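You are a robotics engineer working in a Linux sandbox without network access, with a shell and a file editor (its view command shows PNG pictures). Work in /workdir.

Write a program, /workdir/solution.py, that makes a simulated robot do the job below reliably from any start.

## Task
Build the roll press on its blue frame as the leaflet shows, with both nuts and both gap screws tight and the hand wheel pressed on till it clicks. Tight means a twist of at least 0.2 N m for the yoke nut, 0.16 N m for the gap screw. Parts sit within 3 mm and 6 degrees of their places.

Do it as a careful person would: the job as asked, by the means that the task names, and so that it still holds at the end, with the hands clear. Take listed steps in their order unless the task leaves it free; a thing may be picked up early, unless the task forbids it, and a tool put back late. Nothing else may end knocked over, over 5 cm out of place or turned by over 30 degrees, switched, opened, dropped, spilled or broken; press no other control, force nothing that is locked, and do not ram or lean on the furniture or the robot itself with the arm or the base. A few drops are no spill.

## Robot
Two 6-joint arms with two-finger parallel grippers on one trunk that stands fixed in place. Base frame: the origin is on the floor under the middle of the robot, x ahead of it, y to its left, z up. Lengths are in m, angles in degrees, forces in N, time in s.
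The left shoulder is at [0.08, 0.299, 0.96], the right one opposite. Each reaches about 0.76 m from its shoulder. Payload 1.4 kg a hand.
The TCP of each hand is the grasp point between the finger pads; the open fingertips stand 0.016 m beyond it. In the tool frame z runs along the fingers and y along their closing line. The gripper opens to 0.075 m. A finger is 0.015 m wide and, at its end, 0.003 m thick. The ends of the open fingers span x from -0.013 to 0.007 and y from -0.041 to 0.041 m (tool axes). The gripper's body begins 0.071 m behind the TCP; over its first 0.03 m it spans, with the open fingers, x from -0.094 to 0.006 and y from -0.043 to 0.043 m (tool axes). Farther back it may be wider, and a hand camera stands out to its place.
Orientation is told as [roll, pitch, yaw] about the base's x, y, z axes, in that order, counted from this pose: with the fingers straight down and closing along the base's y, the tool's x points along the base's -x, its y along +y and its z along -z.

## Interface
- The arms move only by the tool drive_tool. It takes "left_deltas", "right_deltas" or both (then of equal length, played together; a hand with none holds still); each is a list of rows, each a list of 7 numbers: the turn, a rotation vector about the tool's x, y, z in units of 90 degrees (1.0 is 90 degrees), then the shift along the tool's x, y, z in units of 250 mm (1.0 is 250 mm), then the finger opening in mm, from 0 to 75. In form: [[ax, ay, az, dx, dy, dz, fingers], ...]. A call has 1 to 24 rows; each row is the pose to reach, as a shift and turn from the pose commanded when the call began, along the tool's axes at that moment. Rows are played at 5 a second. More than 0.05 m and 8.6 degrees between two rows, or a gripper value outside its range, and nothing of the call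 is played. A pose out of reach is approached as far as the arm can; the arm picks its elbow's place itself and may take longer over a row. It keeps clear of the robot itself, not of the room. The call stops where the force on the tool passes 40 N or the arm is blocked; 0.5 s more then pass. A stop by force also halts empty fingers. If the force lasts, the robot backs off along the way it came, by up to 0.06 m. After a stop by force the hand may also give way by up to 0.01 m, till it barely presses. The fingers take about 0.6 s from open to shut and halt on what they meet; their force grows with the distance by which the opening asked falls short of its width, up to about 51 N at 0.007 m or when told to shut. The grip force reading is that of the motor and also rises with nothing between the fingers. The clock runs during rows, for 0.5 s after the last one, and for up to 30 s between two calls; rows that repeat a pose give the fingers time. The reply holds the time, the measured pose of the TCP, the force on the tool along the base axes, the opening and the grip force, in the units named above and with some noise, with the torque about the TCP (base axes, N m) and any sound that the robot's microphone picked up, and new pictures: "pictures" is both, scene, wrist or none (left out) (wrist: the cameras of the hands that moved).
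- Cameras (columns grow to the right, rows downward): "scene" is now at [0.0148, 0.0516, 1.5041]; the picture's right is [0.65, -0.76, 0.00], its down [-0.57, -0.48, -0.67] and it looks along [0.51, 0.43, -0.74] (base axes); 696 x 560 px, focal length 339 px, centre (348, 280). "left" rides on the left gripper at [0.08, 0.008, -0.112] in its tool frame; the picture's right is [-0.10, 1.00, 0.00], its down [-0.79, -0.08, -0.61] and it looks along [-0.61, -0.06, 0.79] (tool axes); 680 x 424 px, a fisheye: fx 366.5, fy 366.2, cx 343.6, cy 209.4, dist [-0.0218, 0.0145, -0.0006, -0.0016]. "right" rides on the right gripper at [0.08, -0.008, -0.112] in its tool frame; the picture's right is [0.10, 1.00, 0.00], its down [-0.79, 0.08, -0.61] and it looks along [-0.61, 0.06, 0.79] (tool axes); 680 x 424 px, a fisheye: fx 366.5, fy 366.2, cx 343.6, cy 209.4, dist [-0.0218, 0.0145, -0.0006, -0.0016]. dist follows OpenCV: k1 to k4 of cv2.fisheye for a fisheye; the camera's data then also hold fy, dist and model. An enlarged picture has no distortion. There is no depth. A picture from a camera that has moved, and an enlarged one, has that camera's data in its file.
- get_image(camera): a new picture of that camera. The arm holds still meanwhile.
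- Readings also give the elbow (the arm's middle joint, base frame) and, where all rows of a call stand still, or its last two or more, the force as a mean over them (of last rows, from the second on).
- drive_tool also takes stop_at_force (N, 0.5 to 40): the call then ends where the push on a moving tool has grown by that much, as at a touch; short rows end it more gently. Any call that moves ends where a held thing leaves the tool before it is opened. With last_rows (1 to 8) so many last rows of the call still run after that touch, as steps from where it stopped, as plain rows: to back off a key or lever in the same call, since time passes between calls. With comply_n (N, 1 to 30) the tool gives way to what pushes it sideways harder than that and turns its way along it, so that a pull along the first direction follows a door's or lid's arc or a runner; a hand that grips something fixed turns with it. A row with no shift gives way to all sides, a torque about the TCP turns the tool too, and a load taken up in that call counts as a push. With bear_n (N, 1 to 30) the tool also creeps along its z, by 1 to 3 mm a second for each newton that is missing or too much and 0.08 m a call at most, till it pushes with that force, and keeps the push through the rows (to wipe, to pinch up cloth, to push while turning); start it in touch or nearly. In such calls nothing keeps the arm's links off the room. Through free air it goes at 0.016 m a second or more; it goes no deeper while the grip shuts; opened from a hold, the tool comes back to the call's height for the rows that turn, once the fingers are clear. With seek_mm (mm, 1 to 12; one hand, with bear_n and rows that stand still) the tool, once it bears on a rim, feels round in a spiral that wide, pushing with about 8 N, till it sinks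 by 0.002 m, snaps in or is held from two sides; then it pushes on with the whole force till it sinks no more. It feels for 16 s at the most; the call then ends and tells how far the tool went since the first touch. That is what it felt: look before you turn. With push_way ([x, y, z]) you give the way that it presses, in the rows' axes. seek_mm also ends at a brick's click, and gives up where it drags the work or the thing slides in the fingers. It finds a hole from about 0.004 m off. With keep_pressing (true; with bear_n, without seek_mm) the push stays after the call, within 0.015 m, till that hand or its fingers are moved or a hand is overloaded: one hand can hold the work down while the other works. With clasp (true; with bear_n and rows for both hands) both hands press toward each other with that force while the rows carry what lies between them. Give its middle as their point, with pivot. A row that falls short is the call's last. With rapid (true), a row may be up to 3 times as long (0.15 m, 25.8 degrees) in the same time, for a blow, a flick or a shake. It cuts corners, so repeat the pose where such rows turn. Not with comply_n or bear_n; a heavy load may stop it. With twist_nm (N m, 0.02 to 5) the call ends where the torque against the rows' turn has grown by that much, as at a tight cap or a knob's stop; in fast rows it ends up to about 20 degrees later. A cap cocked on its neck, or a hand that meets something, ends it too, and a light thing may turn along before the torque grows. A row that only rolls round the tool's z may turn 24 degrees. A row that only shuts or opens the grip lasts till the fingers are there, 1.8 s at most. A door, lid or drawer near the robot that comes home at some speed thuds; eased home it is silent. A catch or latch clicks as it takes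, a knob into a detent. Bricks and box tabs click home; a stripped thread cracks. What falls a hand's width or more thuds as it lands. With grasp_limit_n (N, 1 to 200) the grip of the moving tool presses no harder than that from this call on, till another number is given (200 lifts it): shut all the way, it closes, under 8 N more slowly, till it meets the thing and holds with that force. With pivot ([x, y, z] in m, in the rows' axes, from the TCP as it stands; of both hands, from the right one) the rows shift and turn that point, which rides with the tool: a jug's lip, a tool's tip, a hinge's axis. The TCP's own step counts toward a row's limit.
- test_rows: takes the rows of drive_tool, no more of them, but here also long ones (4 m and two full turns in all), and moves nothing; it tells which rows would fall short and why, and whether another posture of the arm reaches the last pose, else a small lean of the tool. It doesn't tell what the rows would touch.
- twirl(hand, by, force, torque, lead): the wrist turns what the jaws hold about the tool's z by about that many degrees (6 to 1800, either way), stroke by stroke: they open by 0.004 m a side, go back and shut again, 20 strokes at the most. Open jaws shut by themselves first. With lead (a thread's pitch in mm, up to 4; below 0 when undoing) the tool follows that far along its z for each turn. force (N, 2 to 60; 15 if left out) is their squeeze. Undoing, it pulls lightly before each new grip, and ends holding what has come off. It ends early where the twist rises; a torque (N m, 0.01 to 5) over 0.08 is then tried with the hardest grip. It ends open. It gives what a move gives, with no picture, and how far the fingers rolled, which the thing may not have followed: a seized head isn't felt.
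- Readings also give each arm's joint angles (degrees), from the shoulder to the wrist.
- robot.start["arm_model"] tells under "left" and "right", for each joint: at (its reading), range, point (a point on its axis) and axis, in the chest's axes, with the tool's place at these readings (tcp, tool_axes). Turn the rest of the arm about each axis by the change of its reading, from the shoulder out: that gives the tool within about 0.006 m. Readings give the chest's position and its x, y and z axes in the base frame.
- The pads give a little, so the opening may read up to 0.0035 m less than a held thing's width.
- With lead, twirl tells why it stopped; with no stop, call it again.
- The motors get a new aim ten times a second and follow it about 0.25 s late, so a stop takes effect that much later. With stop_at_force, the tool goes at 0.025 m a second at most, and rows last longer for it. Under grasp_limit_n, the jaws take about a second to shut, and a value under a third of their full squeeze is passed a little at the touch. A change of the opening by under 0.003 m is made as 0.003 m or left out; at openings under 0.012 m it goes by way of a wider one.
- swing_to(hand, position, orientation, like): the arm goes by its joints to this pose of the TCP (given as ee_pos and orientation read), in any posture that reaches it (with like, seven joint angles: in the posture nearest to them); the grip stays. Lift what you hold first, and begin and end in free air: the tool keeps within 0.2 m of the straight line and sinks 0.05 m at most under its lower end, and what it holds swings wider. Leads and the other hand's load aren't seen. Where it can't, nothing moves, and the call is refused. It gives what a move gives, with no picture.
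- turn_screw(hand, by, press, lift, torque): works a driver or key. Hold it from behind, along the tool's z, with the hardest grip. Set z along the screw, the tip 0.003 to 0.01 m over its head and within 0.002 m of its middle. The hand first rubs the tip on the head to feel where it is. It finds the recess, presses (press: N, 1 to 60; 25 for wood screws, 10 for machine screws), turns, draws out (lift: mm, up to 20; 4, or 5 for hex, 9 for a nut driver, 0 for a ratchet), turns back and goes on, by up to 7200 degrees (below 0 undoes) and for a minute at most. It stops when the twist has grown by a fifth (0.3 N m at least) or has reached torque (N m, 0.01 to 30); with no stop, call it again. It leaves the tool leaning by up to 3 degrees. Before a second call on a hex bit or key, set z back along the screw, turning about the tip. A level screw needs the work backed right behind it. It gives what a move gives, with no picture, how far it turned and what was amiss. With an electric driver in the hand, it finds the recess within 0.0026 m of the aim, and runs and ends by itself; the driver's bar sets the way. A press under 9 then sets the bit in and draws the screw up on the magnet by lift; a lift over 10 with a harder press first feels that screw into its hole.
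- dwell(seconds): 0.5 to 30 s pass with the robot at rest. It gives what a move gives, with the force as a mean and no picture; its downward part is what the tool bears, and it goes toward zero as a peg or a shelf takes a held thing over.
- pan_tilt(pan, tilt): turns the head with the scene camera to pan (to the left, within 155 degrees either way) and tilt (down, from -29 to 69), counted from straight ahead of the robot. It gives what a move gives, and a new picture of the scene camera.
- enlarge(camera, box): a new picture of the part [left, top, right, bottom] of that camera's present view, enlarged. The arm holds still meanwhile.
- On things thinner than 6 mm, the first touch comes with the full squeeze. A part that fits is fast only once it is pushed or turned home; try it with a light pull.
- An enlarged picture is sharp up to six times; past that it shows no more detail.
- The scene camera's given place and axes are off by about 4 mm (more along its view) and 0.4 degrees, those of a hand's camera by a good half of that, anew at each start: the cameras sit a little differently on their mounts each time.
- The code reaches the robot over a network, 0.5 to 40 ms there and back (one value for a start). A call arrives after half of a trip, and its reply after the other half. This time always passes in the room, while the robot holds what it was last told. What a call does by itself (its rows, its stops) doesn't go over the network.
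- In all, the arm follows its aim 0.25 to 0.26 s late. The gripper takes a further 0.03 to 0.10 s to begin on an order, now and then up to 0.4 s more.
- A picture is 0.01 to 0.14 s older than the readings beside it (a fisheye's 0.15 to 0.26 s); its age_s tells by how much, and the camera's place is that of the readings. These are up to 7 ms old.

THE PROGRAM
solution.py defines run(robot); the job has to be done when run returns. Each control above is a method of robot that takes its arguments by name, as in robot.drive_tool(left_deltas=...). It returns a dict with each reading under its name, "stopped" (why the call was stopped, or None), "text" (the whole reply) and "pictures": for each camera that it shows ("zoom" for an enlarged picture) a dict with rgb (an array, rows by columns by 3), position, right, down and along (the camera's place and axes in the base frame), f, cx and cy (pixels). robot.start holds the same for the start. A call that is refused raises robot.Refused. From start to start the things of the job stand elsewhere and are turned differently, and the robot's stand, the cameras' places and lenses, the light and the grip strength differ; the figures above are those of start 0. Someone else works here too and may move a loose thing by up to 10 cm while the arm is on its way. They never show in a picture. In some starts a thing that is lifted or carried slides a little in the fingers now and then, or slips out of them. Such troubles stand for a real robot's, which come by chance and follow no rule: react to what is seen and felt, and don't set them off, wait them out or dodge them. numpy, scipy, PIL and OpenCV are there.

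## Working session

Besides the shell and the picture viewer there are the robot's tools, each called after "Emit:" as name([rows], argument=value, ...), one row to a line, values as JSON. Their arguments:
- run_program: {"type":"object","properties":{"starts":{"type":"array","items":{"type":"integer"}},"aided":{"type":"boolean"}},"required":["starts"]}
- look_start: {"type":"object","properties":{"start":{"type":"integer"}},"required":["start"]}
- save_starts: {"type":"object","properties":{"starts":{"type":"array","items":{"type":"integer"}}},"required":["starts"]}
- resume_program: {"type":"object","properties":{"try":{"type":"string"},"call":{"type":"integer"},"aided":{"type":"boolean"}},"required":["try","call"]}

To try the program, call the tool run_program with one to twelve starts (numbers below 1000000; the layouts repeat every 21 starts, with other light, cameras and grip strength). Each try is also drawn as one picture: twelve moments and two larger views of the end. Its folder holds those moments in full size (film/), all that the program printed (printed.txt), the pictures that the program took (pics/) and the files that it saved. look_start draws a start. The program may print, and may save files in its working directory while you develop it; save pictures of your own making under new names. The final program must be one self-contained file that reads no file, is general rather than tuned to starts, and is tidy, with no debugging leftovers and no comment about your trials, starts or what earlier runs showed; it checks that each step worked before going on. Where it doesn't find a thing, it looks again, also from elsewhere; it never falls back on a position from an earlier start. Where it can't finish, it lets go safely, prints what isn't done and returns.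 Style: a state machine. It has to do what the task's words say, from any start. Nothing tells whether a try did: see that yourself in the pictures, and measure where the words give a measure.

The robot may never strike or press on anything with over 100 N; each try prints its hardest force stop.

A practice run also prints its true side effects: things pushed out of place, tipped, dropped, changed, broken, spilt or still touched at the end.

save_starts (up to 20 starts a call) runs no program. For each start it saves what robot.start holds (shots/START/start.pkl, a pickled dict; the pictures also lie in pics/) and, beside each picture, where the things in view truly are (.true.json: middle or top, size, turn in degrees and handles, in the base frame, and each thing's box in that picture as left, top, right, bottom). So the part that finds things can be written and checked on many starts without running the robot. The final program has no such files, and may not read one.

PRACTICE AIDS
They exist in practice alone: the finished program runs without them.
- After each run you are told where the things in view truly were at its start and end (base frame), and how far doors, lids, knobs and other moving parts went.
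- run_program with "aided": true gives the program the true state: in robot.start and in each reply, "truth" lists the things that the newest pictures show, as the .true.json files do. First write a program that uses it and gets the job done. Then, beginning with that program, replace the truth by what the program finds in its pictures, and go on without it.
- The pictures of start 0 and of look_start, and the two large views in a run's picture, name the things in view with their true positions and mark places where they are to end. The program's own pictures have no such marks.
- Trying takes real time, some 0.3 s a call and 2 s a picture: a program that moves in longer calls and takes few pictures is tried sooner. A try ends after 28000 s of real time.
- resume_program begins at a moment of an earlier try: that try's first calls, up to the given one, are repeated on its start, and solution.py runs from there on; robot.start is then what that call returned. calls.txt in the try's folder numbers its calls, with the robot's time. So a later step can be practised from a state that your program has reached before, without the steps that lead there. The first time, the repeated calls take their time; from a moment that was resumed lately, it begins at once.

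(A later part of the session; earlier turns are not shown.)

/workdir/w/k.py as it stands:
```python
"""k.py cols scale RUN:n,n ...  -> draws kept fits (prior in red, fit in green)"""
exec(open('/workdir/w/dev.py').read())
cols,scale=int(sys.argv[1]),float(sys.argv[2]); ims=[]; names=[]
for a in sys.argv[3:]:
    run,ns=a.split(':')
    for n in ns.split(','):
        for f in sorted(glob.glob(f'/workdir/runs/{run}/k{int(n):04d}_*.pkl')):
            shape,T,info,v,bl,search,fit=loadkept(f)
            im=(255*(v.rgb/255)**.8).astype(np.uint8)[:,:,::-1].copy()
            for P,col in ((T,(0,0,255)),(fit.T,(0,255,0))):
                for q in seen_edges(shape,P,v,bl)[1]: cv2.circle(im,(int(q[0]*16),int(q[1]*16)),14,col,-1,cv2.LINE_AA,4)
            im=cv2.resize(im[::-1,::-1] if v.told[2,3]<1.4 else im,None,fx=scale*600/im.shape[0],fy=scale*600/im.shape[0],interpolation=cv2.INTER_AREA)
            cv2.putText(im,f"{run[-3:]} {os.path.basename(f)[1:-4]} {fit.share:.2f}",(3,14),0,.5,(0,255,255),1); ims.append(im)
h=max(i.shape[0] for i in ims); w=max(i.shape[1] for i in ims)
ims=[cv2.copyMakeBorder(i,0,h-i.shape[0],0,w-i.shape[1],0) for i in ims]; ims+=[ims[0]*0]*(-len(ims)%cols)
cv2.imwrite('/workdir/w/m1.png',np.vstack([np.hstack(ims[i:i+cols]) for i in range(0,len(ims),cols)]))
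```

```bash
cd /workdir; cat src/d_vision.py | sed -n 1,257p
```

```text
# ---------------------------------------------------------------- pictures

class View:
    """A picture with its camera; `T` is the camera's pose in whatever frame the caller works in."""

    def __init__(self, picture, T=None):
        self.rgb = np.ascontiguousarray(picture["rgb"])
        axes = np.array([picture[k] for k in ("right", "down", "along")], float).T
        self.told = pose(picture["position"], Rotation.from_matrix(axes).as_matrix())
        self.T = self.told if T is None else T
        self.f = np.array([picture["f"], picture.get("fy", picture["f"])], float)
        self.centre = np.array([picture["cx"], picture["cy"]], float) - 0.5
        self.dist = picture.get("dist")
        self.extent = np.array(self.rgb.shape[1::-1])
        self.cache = {}

    def at(self, T):
        other = View.__new__(View)
        other.__dict__.update(self.__dict__, T=T)
        return other

    def project(self, P):
        C = apply(inv(self.T), P)
        if self.dist is None:
            return C[..., :2] / np.maximum(C[..., 2:], 1e-3) * self.f + self.centre
        r = np.maximum(np.linalg.norm(C[..., :2], axis=-1, keepdims=True), 1e-9)
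        a = np.arctan2(r, C[..., 2:])
        bent = a * np.polyval(np.r_[np.asarray(self.dist)[::-1], 1], np.minimum(a, 1.4) ** 2)
        return C[..., :2] / r * bent * self.f + self.centre

    def rays(self, uv):
        xy = (np.asarray(uv, float) - self.centre) / self.f
        if self.dist is None:
            return unit(np.concatenate([xy, np.ones_like(xy[..., :1])], -1)) @ self.T[:3, :3].T
        bent = np.maximum(np.linalg.norm(xy, axis=-1, keepdims=True), 1e-9)
        a = bent
        for _ in range(5):
            a = bent / np.polyval(np.r_[np.asarray(self.dist)[::-1], 1], a ** 2)
        return np.concatenate([xy / bent * np.sin(a), np.cos(a)], -1) @ self.T[:3, :3].T

    def on_level(self, uv, z):
        d = self.rays(uv)
        return self.T[:3, 3] + d * (z - self.T[2, 3]) / np.minimum(d[..., 2:], -1e-3)

    def inside(self, uv, margin=0):
        return ((uv >= margin) & (uv <= self.extent - 1 - margin)).all(-1)

    def smooth(self, blur):
        if blur not in self.cache:
            self.cache[blur] = cv2.GaussianBlur(self.rgb.astype(np.float32), (0, 0), blur)
        return self.cache[blur]


def sample(image, uv):
    flat = uv.reshape(len(uv), -1, 2).astype(np.float32)
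    values = cv2.remap(image, flat, None, cv2.INTER_LINEAR, borderMode=cv2.BORDER_REPLICATE)
    return values.reshape(uv.shape[:-1] + image.shape[2:])


def ramp(x, low, high):
    return np.clip((x - low) / (high - low), 0, 1)


def likeness(rgb, colour):
    """How much each pixel looks like the named material, from 0 to 1."""
    r, g, b = np.moveaxis(rgb, -1, 0)
    total = r + g + b + 20
    if colour == "blue":
        return ramp((b - 0.65 * r - 0.35 * g) / total, 0.09, 0.17)
    if colour == "bronze":
        return ramp((r - b) / total, 0.09, 0.17) * ramp(g / (r + 5), 0.33, 0.43)
    if colour == "yellow":
        return ramp((g - b) / total, 0.13, 0.23) * ramp((r - g) / total, -0.04, 0.0)
    if colour == "red":
        return ramp((r - 1.7 * g) / total, 0.03, 0.13) * ramp((g - b) / total, 0.14, 0.09)
    if colour == "green":
        return ramp((g - 0.75 * r - 0.25 * b) / total, 0.05, 0.1) * ramp((g - b) / total, -0.01, 0.02)
    grey = ramp((np.maximum(np.maximum(r, g), b) - np.minimum(np.minimum(r, g), b)) / total, 0.16, 0.1)
    if colour == "grey":
        return grey
    if colour == "white":
        return grey * ramp(total, 200, 300)
    if colour == "black":
        return grey * ramp(total, 300, 200)
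    return np.ones_like(total)


MODEL_ERROR = 0.15 * MM  # how far the shapes may be from the real things


class Fit:
    """A fitted pose with its information matrix and the share of the outline that the pictures confirm."""

    def __init__(self, T, info, share=0.0, merit=0.0, count=0):
        self.T, self.info, self.share, self.merit, self.count = T, info, share, merit, count


def seen_edges(shape, T, view, blockers):
    """The shape's outline in a picture: points, pixels, outward normals, colours, contour flags."""
    eye = view.T[:3, 3]
    P, along, side, colour, contour, index = shape.outline(apply(inv(T), eye))
    world = apply(T, P)
    uv = view.project(world)
    tangent = view.project(apply(T, P + 1e-4 * along)) - uv
    across = view.project(apply(T, P + 1e-4 * side)) - uv
    keep = view.inside(uv, 4) & (np.linalg.norm(tangent, axis=1) > 0.25 * np.linalg.norm(across, axis=1))
    for other, place, grow in blockers:
        if keep.any():
            back = inv(place)
            keep[keep] = ~other.hides(apply(back, eye), apply(back, world[keep]), grow)
    normal = unit(tangent[:, ::-1] * [1, -1])
    normal *= np.sign((normal * across).sum(1))[:, None]
    return P[keep], uv[keep], normal[keep], colour[keep], contour[keep], index[keep]


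def edge_strength(view, uv, normal, colour, contour, reach):
    """The strength of a fitting edge at steps along each normal, and those steps in pixels."""
    pitch = max(0.5, reach / 12)
    steps = np.arange(-np.ceil(reach / pitch) - 4, np.ceil(reach / pitch) + 5) * pitch
    lanes = np.array([-1.5, 0, 1.5])[:, None, None] * max(1, pitch) * (normal[:, ::-1] * [1, -1])[:, None, None, :]
    where = uv[:, None, None, :] + lanes + steps[:, None] * normal[:, None, None, :]
    profile = sample(view.smooth(0.7 if pitch < 1 else 1.5), where).mean(1)
    change = profile[:, 2:] - profile[:, :-2]
    grey = change.mean(-1, keepdims=True)
    level = profile[:, 1:-1].mean(-1) + 40
    strength = np.sqrt(3 * grey[..., 0] ** 2 + 4 * ((change - grey) ** 2).sum(-1)) / level / min(2 * pitch, 2.0)
    for c in np.unique(colour):
        rows = colour == c
        like = likeness(profile[rows], COLOURS[c])
        strength[rows, 3:-3] *= 0.1 + 0.9 * cv2.blur(like, (3, 1))[:, :-8]
    return strength[:, 3:-3], steps[4:-4]


def nearest_edges(view, uv, normal, colour, contour, reach):
    """For each point the offset of the likeliest edge along its normal, and a weight for it."""
    strength, steps = edge_strength(view, uv, normal, colour, contour, reach)
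    mid = strength[:, 1:-1]
    peak = (mid >= strength[:, :-2]) & (mid > strength[:, 2:])
    merit = np.sqrt(mid) * peak * np.exp(-0.5 * (steps[1:-1] / (0.6 * reach)) ** 2)
    k = merit.argmax(1)
    rows = np.arange(len(k))
    a, b, c = (strength[rows, k + i] for i in range(3))
    offset = steps[k + 1] + (steps[1] - steps[0]) * np.clip(0.5 * (a - c) / np.minimum(a - 2 * b + c, -1e-9), -0.5, 0.5)
    weight = ramp(b, 0.03, 0.16) * peak[rows, k] * np.where(contour, 1.0, 0.25)
    return offset, weight


def pixel_slopes(view, T, P, normal):
    """How the points move along their normals with a step of the pose."""
    uv = view.project(apply(T, P))
    J = np.stack([((view.project(apply(T, P + 1e-5 * e)) - uv) * normal).sum(1) * 1e5 for e in np.eye(3)], 1)
    return np.hstack([J, np.cross(P, J)])


def spread(shift_mm, turn_deg):
    """An information matrix from standard deviations."""
    return np.diag(np.r_[np.broadcast_to(shift_mm, 3) * MM, np.broadcast_to(turn_deg, 3) * DEG] ** -2.0)


def fit_pose(shape, T0, info0, views, blockers=(), reach=8.0, start=None):
    """Lay the shape's outline on the edges in the views, with the prior pose T0; reach is in pixels."""
    T = T0 if start is None else start
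    reaches = [r for r in (32, 20, 13, 8, 5) if r < 0.8 * reach]
    for r in [reach] + reaches + [3.0, 2.5]:
        found = []
        for view in views:
            P, uv, normal, colour, contour, _ = seen_edges(shape, T, view, blockers)
            if len(P):
                offset, weight = nearest_edges(view, uv, normal, colour, contour, r)
                rough = np.hypot(1, MODEL_ERROR * view.f[0] / np.linalg.norm(apply(T, P) - view.T[:3, 3], axis=1))
                found.append((pixel_slopes(view, T, P, normal), offset, weight, contour, rough))
        if not found:
            return Fit(T0, info0)
        J, offset, weight, contour, rough = (np.concatenate(x) for x in zip(*found))
        scale = np.maximum(0.6 * rough, r / 5)
        prior = pose_step(T0, T)
        d = np.zeros(6)
        for k in (2.5, 1.8, 1.3, 1.0, 1.0):
            w = weight / (1 + ((offset - J @ d) / (k * scale)) ** 2) ** 2 / (3 * scale) ** 2
            info = info0 + J.T @ (J * w[:, None])
            d = np.linalg.solve(info, J.T @ (w * offset) - info0 @ prior)
        T = step_pose(T, d)
    agree = np.minimum(weight * np.where(contour, 1, 4) * 1.5, 1) / (1 + ((offset - J @ d) / rough) ** 4)
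    share = agree[contour].sum() / (contour.sum() + 5)
    return Fit(T, info, share, agree.sum() / (len(agree) + 10), int(agree[contour].sum()))


def coarse_maps(view, pitch):
    """The picture shrunk by `pitch`: its colours, and the direction and strength of its edges."""
    if ("coarse", pitch) not in view.cache:
        small = cv2.resize(view.smooth(0.7), None, fx=1 / pitch, fy=1 / pitch, interpolation=cv2.INTER_AREA)
        level = cv2.blur(small.mean(-1), (3, 3))[..., None] + 40
        gx, gy = (cv2.Sobel(small, cv2.CV_32F, i, 1 - i) / level for i in (1, 0))
        doubled = cv2.GaussianBlur(np.dstack([(gx * gx - gy * gy).sum(-1), 2 * (gx * gy).sum(-1)]), (0, 0), 0.7)
        doubled /= np.linalg.norm(doubled, axis=-1, keepdims=True) + 0.15
        colours = np.dstack([likeness(small, colour) for colour in COLOURS])
        view.cache["coarse", pitch] = colours, doubled
    return view.cache["coarse", pitch]


def best_slide(view, things, blockers, reach, pitch, points=90):
    """The shift of the picture, in pixels, that lays the outlines of (shape, pose) best on its edges."""
    found = [seen_edges(shape, T, view, blockers) for shape, T in things]
    uv, normal, colour, contour = (np.concatenate([f[i] for f in found]) for i in (1, 2, 3, 4))
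    if contour.sum() < 12:
        return np.zeros(2), 0.0
    pick = np.flatnonzero(contour)
    pick = pick[np.linspace(0, len(pick) - 1, min(points, len(pick))).astype(int)]
    pitch = max(1.0, round(2 * pitch) / 2)
    uv, normal, colour = (uv[pick] + 0.5) / pitch - 0.5, normal[pick], colour[pick, None]
    colours, doubled = coarse_maps(view, pitch)
    steps = np.arange(-int(reach / pitch), int(reach / pitch) + 1)
    grid = np.stack(np.meshgrid(steps, steps), -1).reshape(-1, 2)

    def cells(offset):
        at = np.rint(uv + offset * normal).astype(int)[:, None] + grid
        return np.clip(at[..., 1], 0, len(colours) - 1), np.clip(at[..., 0], 0, colours.shape[1] - 1)

    wanted = np.c_[normal[:, 0] ** 2 - normal[:, 1] ** 2, 2 * normal[:, 0] * normal[:, 1]]
    edge = np.maximum((doubled[cells(0)] * wanted[:, None]).sum(-1), 0)
    inner, outer = (colours[cells(offset) + (colour,)] for offset in (-1.5, 2))
    merit = ((0.25 + 0.75 * inner) * edge * 0.7 + 0.3 * inner * (1 - outer)).mean(0)
    merit *= 1 - 0.05 * (grid ** 2).sum(1) / max(1, steps[-1] ** 2)
    return grid[merit.argmax()] * pitch, float(merit.max())


def slid(view, T, point, shift):
    """The pose T swung about the camera so that the point appears shifted by so many pixels."""
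    at = np.clip(view.project(point), 0, view.extent)
    return turned(T, view.T[:3, 3], np.cross(view.rays(at), view.rays(at + shift)))


def search_pose(shape, T, info, view, blockers, search=0.0, guesses=()):
    """Fit a shape that may lie up to `search` metres beside the pose T, and nearer or farther as the prior allows.
    The guesses are steps from the best fit to poses that look much like it."""
    def worth(fit):
        step = pose_step(T, fit.T)
        return fit.merit - 0.004 * step @ info @ step

    centre = apply(T, np.vstack([shape.middle, seen_edges(shape, T, view, blockers)[0]]).mean(0))
    ray = centre - view.T[:3, 3]
    scale = view.f[0] / norm(ray)
    fits = [fit_pose(shape, T, info, [view], blockers, 2 * MM * scale)]
    if search > 0:
        along = T[:3, :3].T @ unit(ray)
        doubt = np.sqrt(along @ np.linalg.inv(info)[:3, :3] @ along)
        step = max(1.2 * MM * norm(ray) / shape.size, min(doubt, 3.5 * MM))
        count = int(np.clip(2.5 * doubt / step, 0, 2) + 0.5)
        pitch = max(search / 16, 0.5 * MM) * scale
        for depth in np.arange(-count, count + 1) * step:
            start = shifted(T, depth * unit(ray))
            start = slid(view, start, centre, best_slide(view, [(shape, start)], blockers, search * scale, pitch)[0])
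            fits.append(fit_pose(shape, T, info, [view], blockers, max(3 * pitch, 0.05 * shape.size * scale), start))
    fit = max(fits, key=worth)
    fit = max([fit] + [fit_pose(shape, T, info, [view], blockers, 2 * MM * scale, fit.T @ guess) for guess in guesses], key=worth)
    replay(shape, T, info, view, blockers, search, fit)  # DEV
    return fit
```

```bash
cd /workdir; export OMP_NUM_THREADS=1; python3 w/k.py 3 0.8 045_start229:1513,1518 045_start226:1157
```

```text
(no output)
```

View /workdir/w/m1.png

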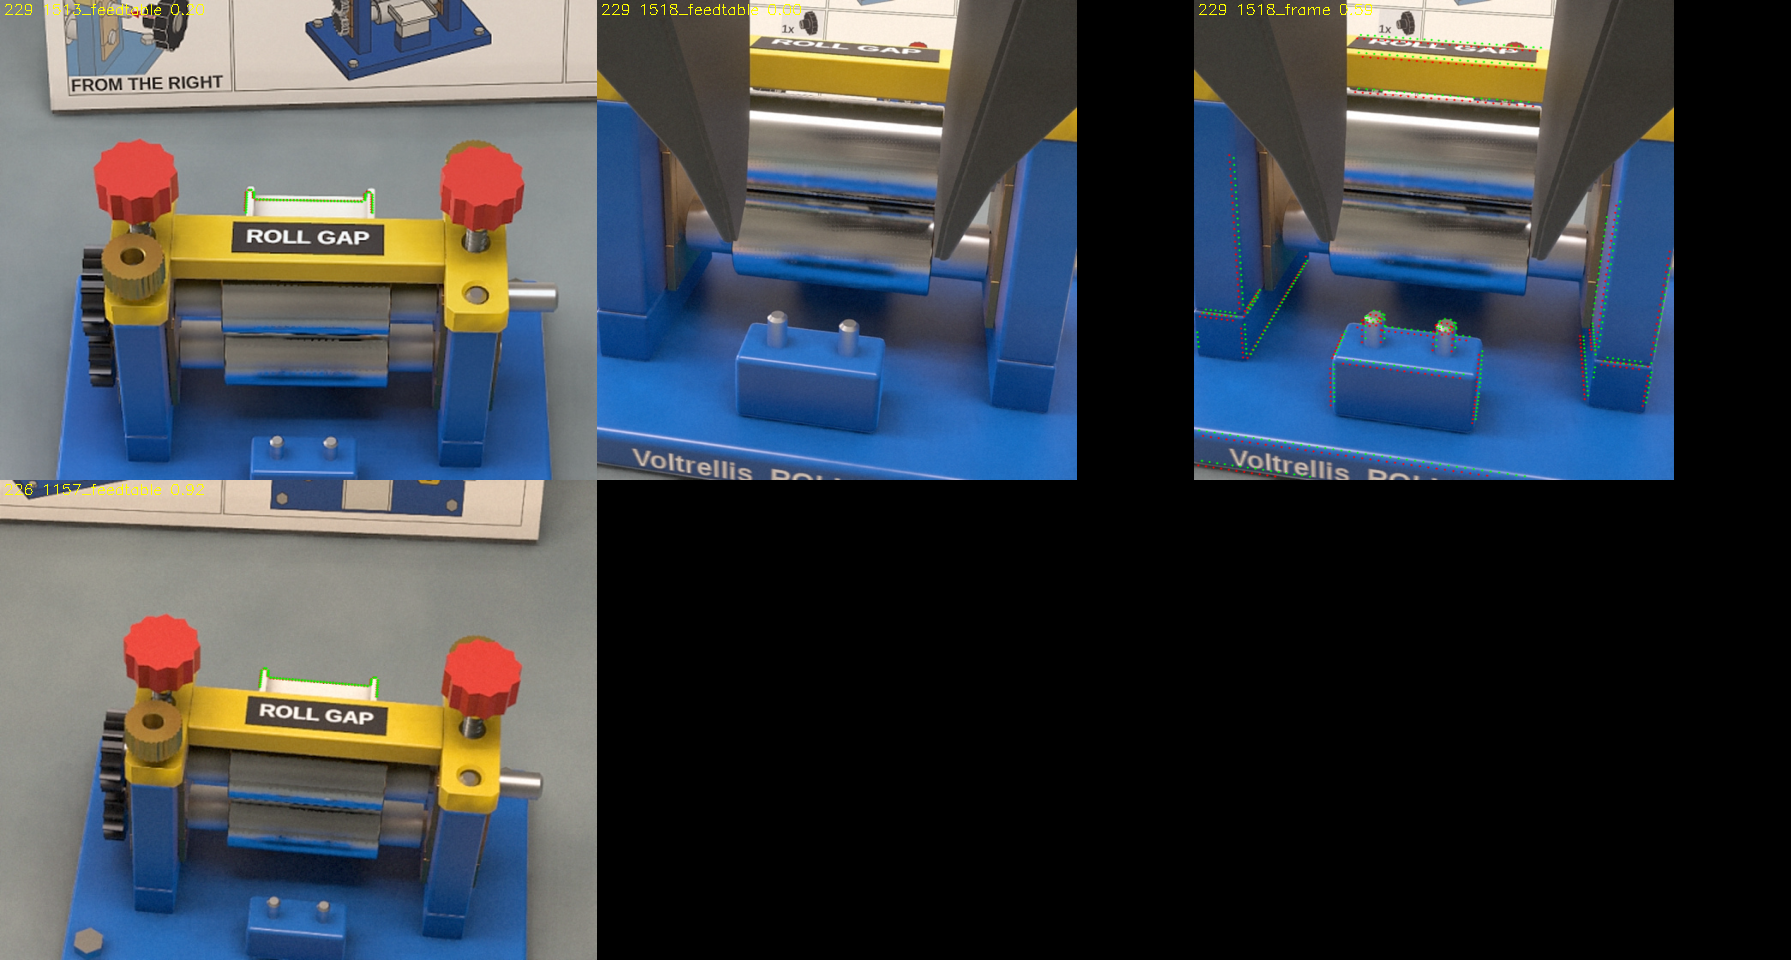

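```bash
cd /workdir; sed -n 1,122p src/e_parts.py; sed -n 95,178p src/c_models.py; cat w/ed.py; cat w/t80.py
```

```text
# ---------------------------------------------------------------- kinds of parts

class Rest:
    """A way in which a part lies: its pose over the origin, the turn after which it looks the same again, its stand,
    and whether parts are laid out so."""

    def __init__(self, T, period, stand, usual):
        self.T, self.period, self.stand, self.usual = T, period, stand, usual


class Grip:
    """The tool's pose in a part's axes, with a spot of the finger pads (x, z) on a point of the part."""

    def __init__(self, point, bearing, tilt, width, cost=0.0, pad=(0, 8), play=6):
        self.pad, self.width, self.cost = np.array([pad[0], 0, pad[1]]) * MM, width * MM, cost
        self.T = pose(np.array(point) * MM, tool_axes(tilt * DEG, bearing * DEG)) @ pose(-self.pad)
        self.wide, self.loose = min(width + 14, 75) * MM, (width + play) * MM


class Kind:
    """A kind of part. A half turn about each of `flips`, or any turn about `axle`, leaves it as it is; its rim has
    so many `lobes`. It can lie with any of `ups` pointing up, or so high on a stand. A fit is sure from the share `sure`."""

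    def __init__(self, name, shape, weight, grips, ups, sure, flips=(), axle=None, lobes=1, stand=None, centre=None):
        self.name, self.shape, self.weight, self.grips, self.sure = name, shape, weight, grips, sure
        self.axle, self.centre = axle, shape.middle if centre is None else centre
        self.spin = np.zeros(6) if axle is None else np.r_[0, 0, 0, axle]
        self.turns = [np.eye(4)] + [turned(np.eye(4), shape.middle, np.pi * axis) for axis in flips]
        if axle is not None:
            self.turns = [pose(R=rot(a * DEG * axle)) for a in range(0, 360, 6)]
        spins = [pose(R=rot(a * 120 * DEG / lobes * axle)) for a in (-1, 1) if lobes > 1]
        slides = [pose(a * MM * axle) @ spin for a in (-3, 3) for spin in [np.eye(4)] + spins if lobes == TEETH]
        self.spins, self.guesses = spins, spins + slides
        self.holds = np.array([[turn @ grip.T for turn in self.turns] for grip in grips])
        self.rests = [self.lying(unit(up), stand is None and abs(up[2]) == 1) for up in ups]
        if stand is not None:
            self.rests.insert(0, Rest(pose(stand[1] * MM * EZ), self.lying(EZ, True).period, stand[0], True))

    def lying(self, up, usual):
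        R = rot(np.arccos(up[2]) * unit(np.cross(up, EZ) + 1e-9 * EY))
        T = pose(R=R) @ pose(-self.shape.middle)
        same = sum(up @ turn[:3, :3] @ up > 0.9999 for turn in self.turns)
        return Rest(shifted(T, -lowest(self.shape, T) * EZ), 2 * np.pi / same, None, usual)

    def own_turn(self, R):
        """The turn nearest to R that leaves the part as it is."""
        if self.axle is None:
            return max(self.turns, key=lambda turn: np.trace(turn[:3, :3].T @ R))
        u = np.roll(self.axle, 1)
        v = np.cross(self.axle, u)
        return pose(R=rot(self.axle * np.arctan2(v @ R @ u - u @ R @ v, u @ R @ u + v @ R @ v)))

    def freedoms(self, T):
        """The steps that the part can make as it lies, as columns: two shifts, a turn on the bench, and its spin."""
        up, none = T[2, :3], np.zeros(3)
        return np.array([np.r_[T[0, :3], none], np.r_[T[1, :3], none], np.r_[np.cross(self.shape.middle, up), up], self.spin]).T

    def doubt(self, T, shift_mm, turn_deg, height_mm=0.2):
        """The covariance of the pose of a part that lies about at T."""
        F = self.freedoms(T) * (shift_mm * MM, shift_mm * MM, turn_deg * DEG, 8 * DEG)
        return F @ F.T + np.linalg.inv(spread(height_mm, 0.2 + 0.3 * height_mm))

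    def levelled(self, T, fitted):
        """The pose nearest to `fitted` in which the part lies as it does at T."""
        for _ in range(2):
            F = self.freedoms(T)
            units = np.r_[1, 1, 1, [self.shape.size] * 3]
            x, y, turn, spin = np.linalg.lstsq(F * units[:, None], pose_step(T, fitted) * units, rcond=1e-4)[0]
            T = shifted(turned(T, apply(T, self.shape.middle), turn * EZ), (x, y, 0)) @ pose(R=rot(spin * F[3:, 3]))
        return T


def pinches(bearing, width, middle, spots, step=5, **options):
    """Grips from all round the closing line on the spots (x, y, z, cost), each from its own side of the part's middle."""
    return [Grip(spot[:3], bearing, tilt, width, spot[3], **options) for spot in spots for tilt in range(-180, 180, step)
            if np.subtract(spot[:3], middle) @ tool_axes(tilt * DEG, bearing * DEG)[:, 2] < 3]


def bearing_grips(high, faces):
    """On the side faces near a face that is given as (height, way into the part); or on the ends of a flange."""
    spots = [(0, 5, 0)] + [(i * x, depth, cost) for x, depth, cost in ((6, 4.5, 0.2), (11, 3.5, 0.6), (9, 0, 1)) for i in (-1, 1)]
    sides = [(x, 0, z + way * depth, cost) for z, way in faces for x, depth, cost in spots]
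    flanges = [(0, y, z + way * 5, MAKESHIFT) for z, way in faces for y in (-9, 9)]
    return pinches(0, 25, (0, 0, high / 2), sides) + pinches(90, 39.4, (0, 0, high / 2), flanges)


def roll_kind(name, long_end, weight, centre):
    grips = [Grip((0, 8, 0), bearing, tilt, 32.8, abs(tilt) / 60, (-3, 4)) for bearing in (-90, 90) for tilt in range(-10, 41, 10)]
    return Kind(name, roll_shape(long_end), weight, grips, [(0, -0.015, 1)], 0.35, (), EY, TEETH, (RACK, 31), centre * MM * EY)


def yoke_grips():
    tilts = range(-20, 71, 5)
    bar = [Grip((0, y, 12), bearing, tilt, 24.2, abs(y) / 15) for y in (0, -18, 18) for bearing in (-90, 90) for tilt in tilts]
    return bar + [Grip((x, y, 11), bearing, tilt, 24, 1.5) for x in (-26, 26) for y in (-66, 66) for bearing in (0, 180) for tilt in tilts]


def table_grips():
    """On the rails, the tray's ends or the foot. The grips on a far corner of the rails reach down behind the yoke."""
    rails = [(0, 0, 32, 0)] + [(i * x, 0, z, cost) for x, z, cost in ((9, 33, 0.3), (16, 35, 1)) for i in (-1, 1)]
    corner = [Grip((20.9, 0, 36.8), 0, tilt, 54, 1.5 + 7 * max(0, tilt - 51), (2.3, 11), 3.2) for tilt in np.r_[36:52, 51.5, 52, 52.5]]
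    ends = pinches(90, 41.8, (0, 0, 20), [(0, y, 32, 1.5) for y in (0, -18, 18)])
    foot = [g for bearing, width in ((0, 40), (90, 20)) for g in pinches(bearing, width, (0, 0, 20), [(0, 0, 6, MAKESHIFT)])]
    return pinches(0, 54, (0, 0, 20), rails) + corner + ends + foot


MAKESHIFT = 2.0  # a grip that costs just this much serves only to lay a part down differently
HALF = Kind("half bearing", bearing_shape(HALF_HIGH, False), 1.0, bearing_grips(HALF_HIGH, [(HALF_HIGH, -1), (0, 1)]),
            [EZ, -EZ, EX, EY], 0.55, [EZ])
DOUBLE = Kind("double bearing", bearing_shape(DOUBLE_HIGH, True), 2.0, bearing_grips(DOUBLE_HIGH, [(DOUBLE_HIGH, -1)]),
              [EZ, EX, EY], 0.55, [EX, EY, EZ])
LOWER_ROLL, UPPER_ROLL = roll_kind("lower roll", False, 6.7, 9), roll_kind("upper roll", True, 6.9, 6)
YOKE = Kind("yoke", add_yoke(Shape(1.8), 0).done(), 5.3, yoke_grips(), [EZ], 0.5)
NUT = Kind("yoke nut", nut_shape(), 0.5, pinches(0, 23.2, (0, 0, 10.5), [(0, 0, 13.5, 0), (0, 0, 8, 0.5)], pad=(1, 10)),
           [EZ, -EZ, EX], 0.42, (), EZ)
SCREW = Kind("gap screw", screw_shape(), 0.5, pinches(0, 30.2, (0, 0, 44), [(0, 0, 46, 0), (0, 0, 40, 1)]),
             [(1, 0, 0.3), EX, -EZ], 0.42, (), EZ, 12, (SCREW_BLOCK, 4))
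TABLE = Kind("feed table", table_shape(), 0.5, table_grips(), [EZ, -EZ, (1, 0, 0.392), (0, 1, 0.252)], 0.4, [EZ])
WHEEL = Kind("hand wheel", wheel_shape(), 0.5, pinches(90, 60.8, (0, 10, 0), [(0, 7, 0, 0), (0, 16, 0, 1)], 10, pad=(-3, 4)),
             [EY, -EY, EZ, (0, -1, 0.98)], 0.45, (), EY, 14, (CRADLE, 36))
KINDS = [HALF, DOUBLE, LOWER_ROLL, UPPER_ROLL, YOKE, NUT, SCREW, TABLE, WHEEL]
ROLLS, THREADED = (LOWER_ROLL, UPPER_ROLL), (NUT, SCREW)
    for y in mirrored(53.9, 56.8):
        s.box((-19.7, 19.7), y, (SILL_TOP, SILL_TOP + 2 * HALF_HIGH + DOUBLE_HIGH), "bronze", 0.25)
    for i in (-1, 1):
        s.rod((-i * STUD_X, i * STAND_Y, top), EZ, 6, 7.8, "bronze")
        s.rod((-i * STUD_X, i * STAND_Y, top + 6), EZ, NUT_HIGH - 6, 11.6, "bronze")
        s.rod((0, i * STAND_Y, top), EZ, 25, 3.7, "steel")
        s.rod((0, i * STAND_Y, top + 24), EZ, SCREW_HIGH - KNOB_FOOT, 15.1, "red")
    return s.done()


def nut_shape():
    s = Shape(0.8)
    s.rod((0, 0, 0), EZ, 6, 7.6, "bronze", (0.4, 0))
    s.rod((0, 0, 6), EZ, NUT_HIGH - 6, 11.6, "bronze")
    s.ring(np.array([0, 0, NUT_HIGH]), EZ, 4.5, (0, 1), (-1, 0), "bronze", owner=FREE)
    return s.done()


def screw_shape():
    s = Shape(1.2)
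    s.rod((0, 0, 0), EZ, KNOB_FOOT, 3.9, "steel", (0.8, 0))
    s.star((0, 0, KNOB_FOOT), EZ, SCREW_HIGH - KNOB_FOOT, 15.6, 1.65, 12, "red")
    return s.done()


def table_shape():
    s = Shape(1.5)
    s.box((-10, 10), (-20, 20), (0, 27.8), "white", 0.1)
    s.box((-20.9, 20.9), (-27, 27), (27.8, 30.8), "white", 0.2)
    for y in mirrored(24, 27):
        s.box((-20.9, 20.9), y, (30.8, 36.8), "white", 0.2)
    return s.done()


def wheel_shape():
    s = Shape(1.5)
    s.star((0, 0, 0), EY, 14, 31.2, 3, 14, "black")
    s.rod((0, 14, 0), EY, HUB_END - 14, 12, "black")
    s.rod((0, 0, 0), -EY, 1.6, 10, "steel")
    return s.done()


def block_shape(*boxes):
    s = Shape(3.0)
    for box in boxes:
        s.box(*box, "green", edges=False)
    return s.done()


FRAME, YOKED = frame_shape().done(), add_yoke(frame_shape(), POST_TOP).done()
PRESS, SHAFT = press_shape(), shaft_shape()
# The green stands, about the spot on the bench under the part that they hold.
RACK = block_shape(((-36, 36), (-55, 55), (0, 5)), *[((-36, 36), y, (5, 23)) for y in mirrored(38, 50)],
                   *[(x, y, (23, 35)) for x in mirrored(10, 36) for y in mirrored(38, 50)])
SCREW_BLOCK = block_shape(((-19, 19), (-19, 19), (0, 26)))
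CRADLE = block_shape(((-28, 28), (-20, 34), (0, 4)), ((-27, 27), (-7, 21), (4, 18)))
LEAFLET = block_shape(((0, 150), (-225, 225), (0, 280)))  # the room that it takes up behind the middle of its foot
CHEST_MARGIN = 22  # by which the hands keep off the robot's chest plate, which is given in its base frame
CHEST = block_shape(np.array([(-72, 154), (-408, 408), (870, 893)]) + (-CHEST_MARGIN, CHEST_MARGIN))

# Cross sections of a finger in tool axes: z, x from and to, inner and outer face beyond the half opening.
FINGER = [(16, -5, 6.8, 0, 3), (0, -20, 6.8, 0.4, 7.5), (-38, -58, 6.8, 2, 19.5), (-54, -95, 6.8, 3, 25), (-62, -95, 6.8, 3, 25.6)]


def hand_shape(hand, opening, with_camera=True):
    """The gripper in tool axes, for an opening in m."""
    return gripper_shape(hand, round(opening / MM) / 2, with_camera)


@lru_cache(maxsize=None)
def gripper_shape(hand, h, with_camera):
    s = Shape(3.0)
    for i in (-1, 1):
        cuts = [[(x, i * (h + y), z) for x, y in ((x0, y0), (x1, y0), (x1, y1), (x0, y1))] for z, x0, x1, y0, y1 in FINGER]
        for a, b in zip(cuts, cuts[1:]):
            s.hull(a, b, "black", edges=False)
    s.box((-95, 6.8), (-44, 44), (-88, -62), "black", edges=False)
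    s.box((-93, -15), (-29, 29), (-150, -88), "black", edges=False)
    s.box((-82, -6), (-38, 38), (-215, -150), "black", edges=False)
    if with_camera:
        y = 7.5 * SIDE[hand]
        s.box((-15, 75), (y - 5, y + 5), (-129, -119), "black", edges=False)
        s.prism(polygon(4, 16, (83, -124)), y - 12, y + 12, "black", edges=False, axes=(0, 2, 1))
    return s.done()
def sub(f,a,b,cnt=1):
    f='/workdir/src/'+f; s=open(f).read(); assert s.count(a)>=1,(f,a); open(f,'w').write(s.replace(a,b,cnt))
def between(f,a,b,new):
    f='/workdir/src/'+f; s=open(f).read(); i=s.index(a); j=s.index(b,i); open(f,'w').write(s[:i]+new+s[j:])
exec(open('/workdir/w/dev.py').read())
import time
for r in sorted(glob.glob('runs/043_*')+glob.glob('runs/038_*')):
    txt=open(r+'/notes.txt').read().splitlines()
    for nm in ('rear feed table','front feed table'):
        l=[x for x in txt if x.endswith('== choose '+nm)]
        if not l or (nm[0]=='f' and r[-3:] not in ('216','215')): continue
        job=loadck(f"{r}/c{int(l[0][1:].split()[0]):04d}_choose.ck"); seat=job.seats[0]; t0=time.time()
        m=best_move(job.arms,[p for p in job.bench.parts if p.kind is seat.kind],seat,job.bench,[])
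        if m is None: print(r[-3:],nm,'NONE'); continue
        arm=[a for a in job.arms if a.hand[0]==m.note[1][-1][0]][0]; g=seat.kind.grips[m.note[1][-1][1]]
        print(r[-3:],nm[0],m.note[:2],'tilt',round(np.degrees(np.arccos(-g.T[2,2]))),'J3',[round(arm.solve(seat.at(x)@g.T)[0][2]/DEG) for x in (seat.drop,seat.approach/2,seat.approach)],round(time.time()-t0,1))
```

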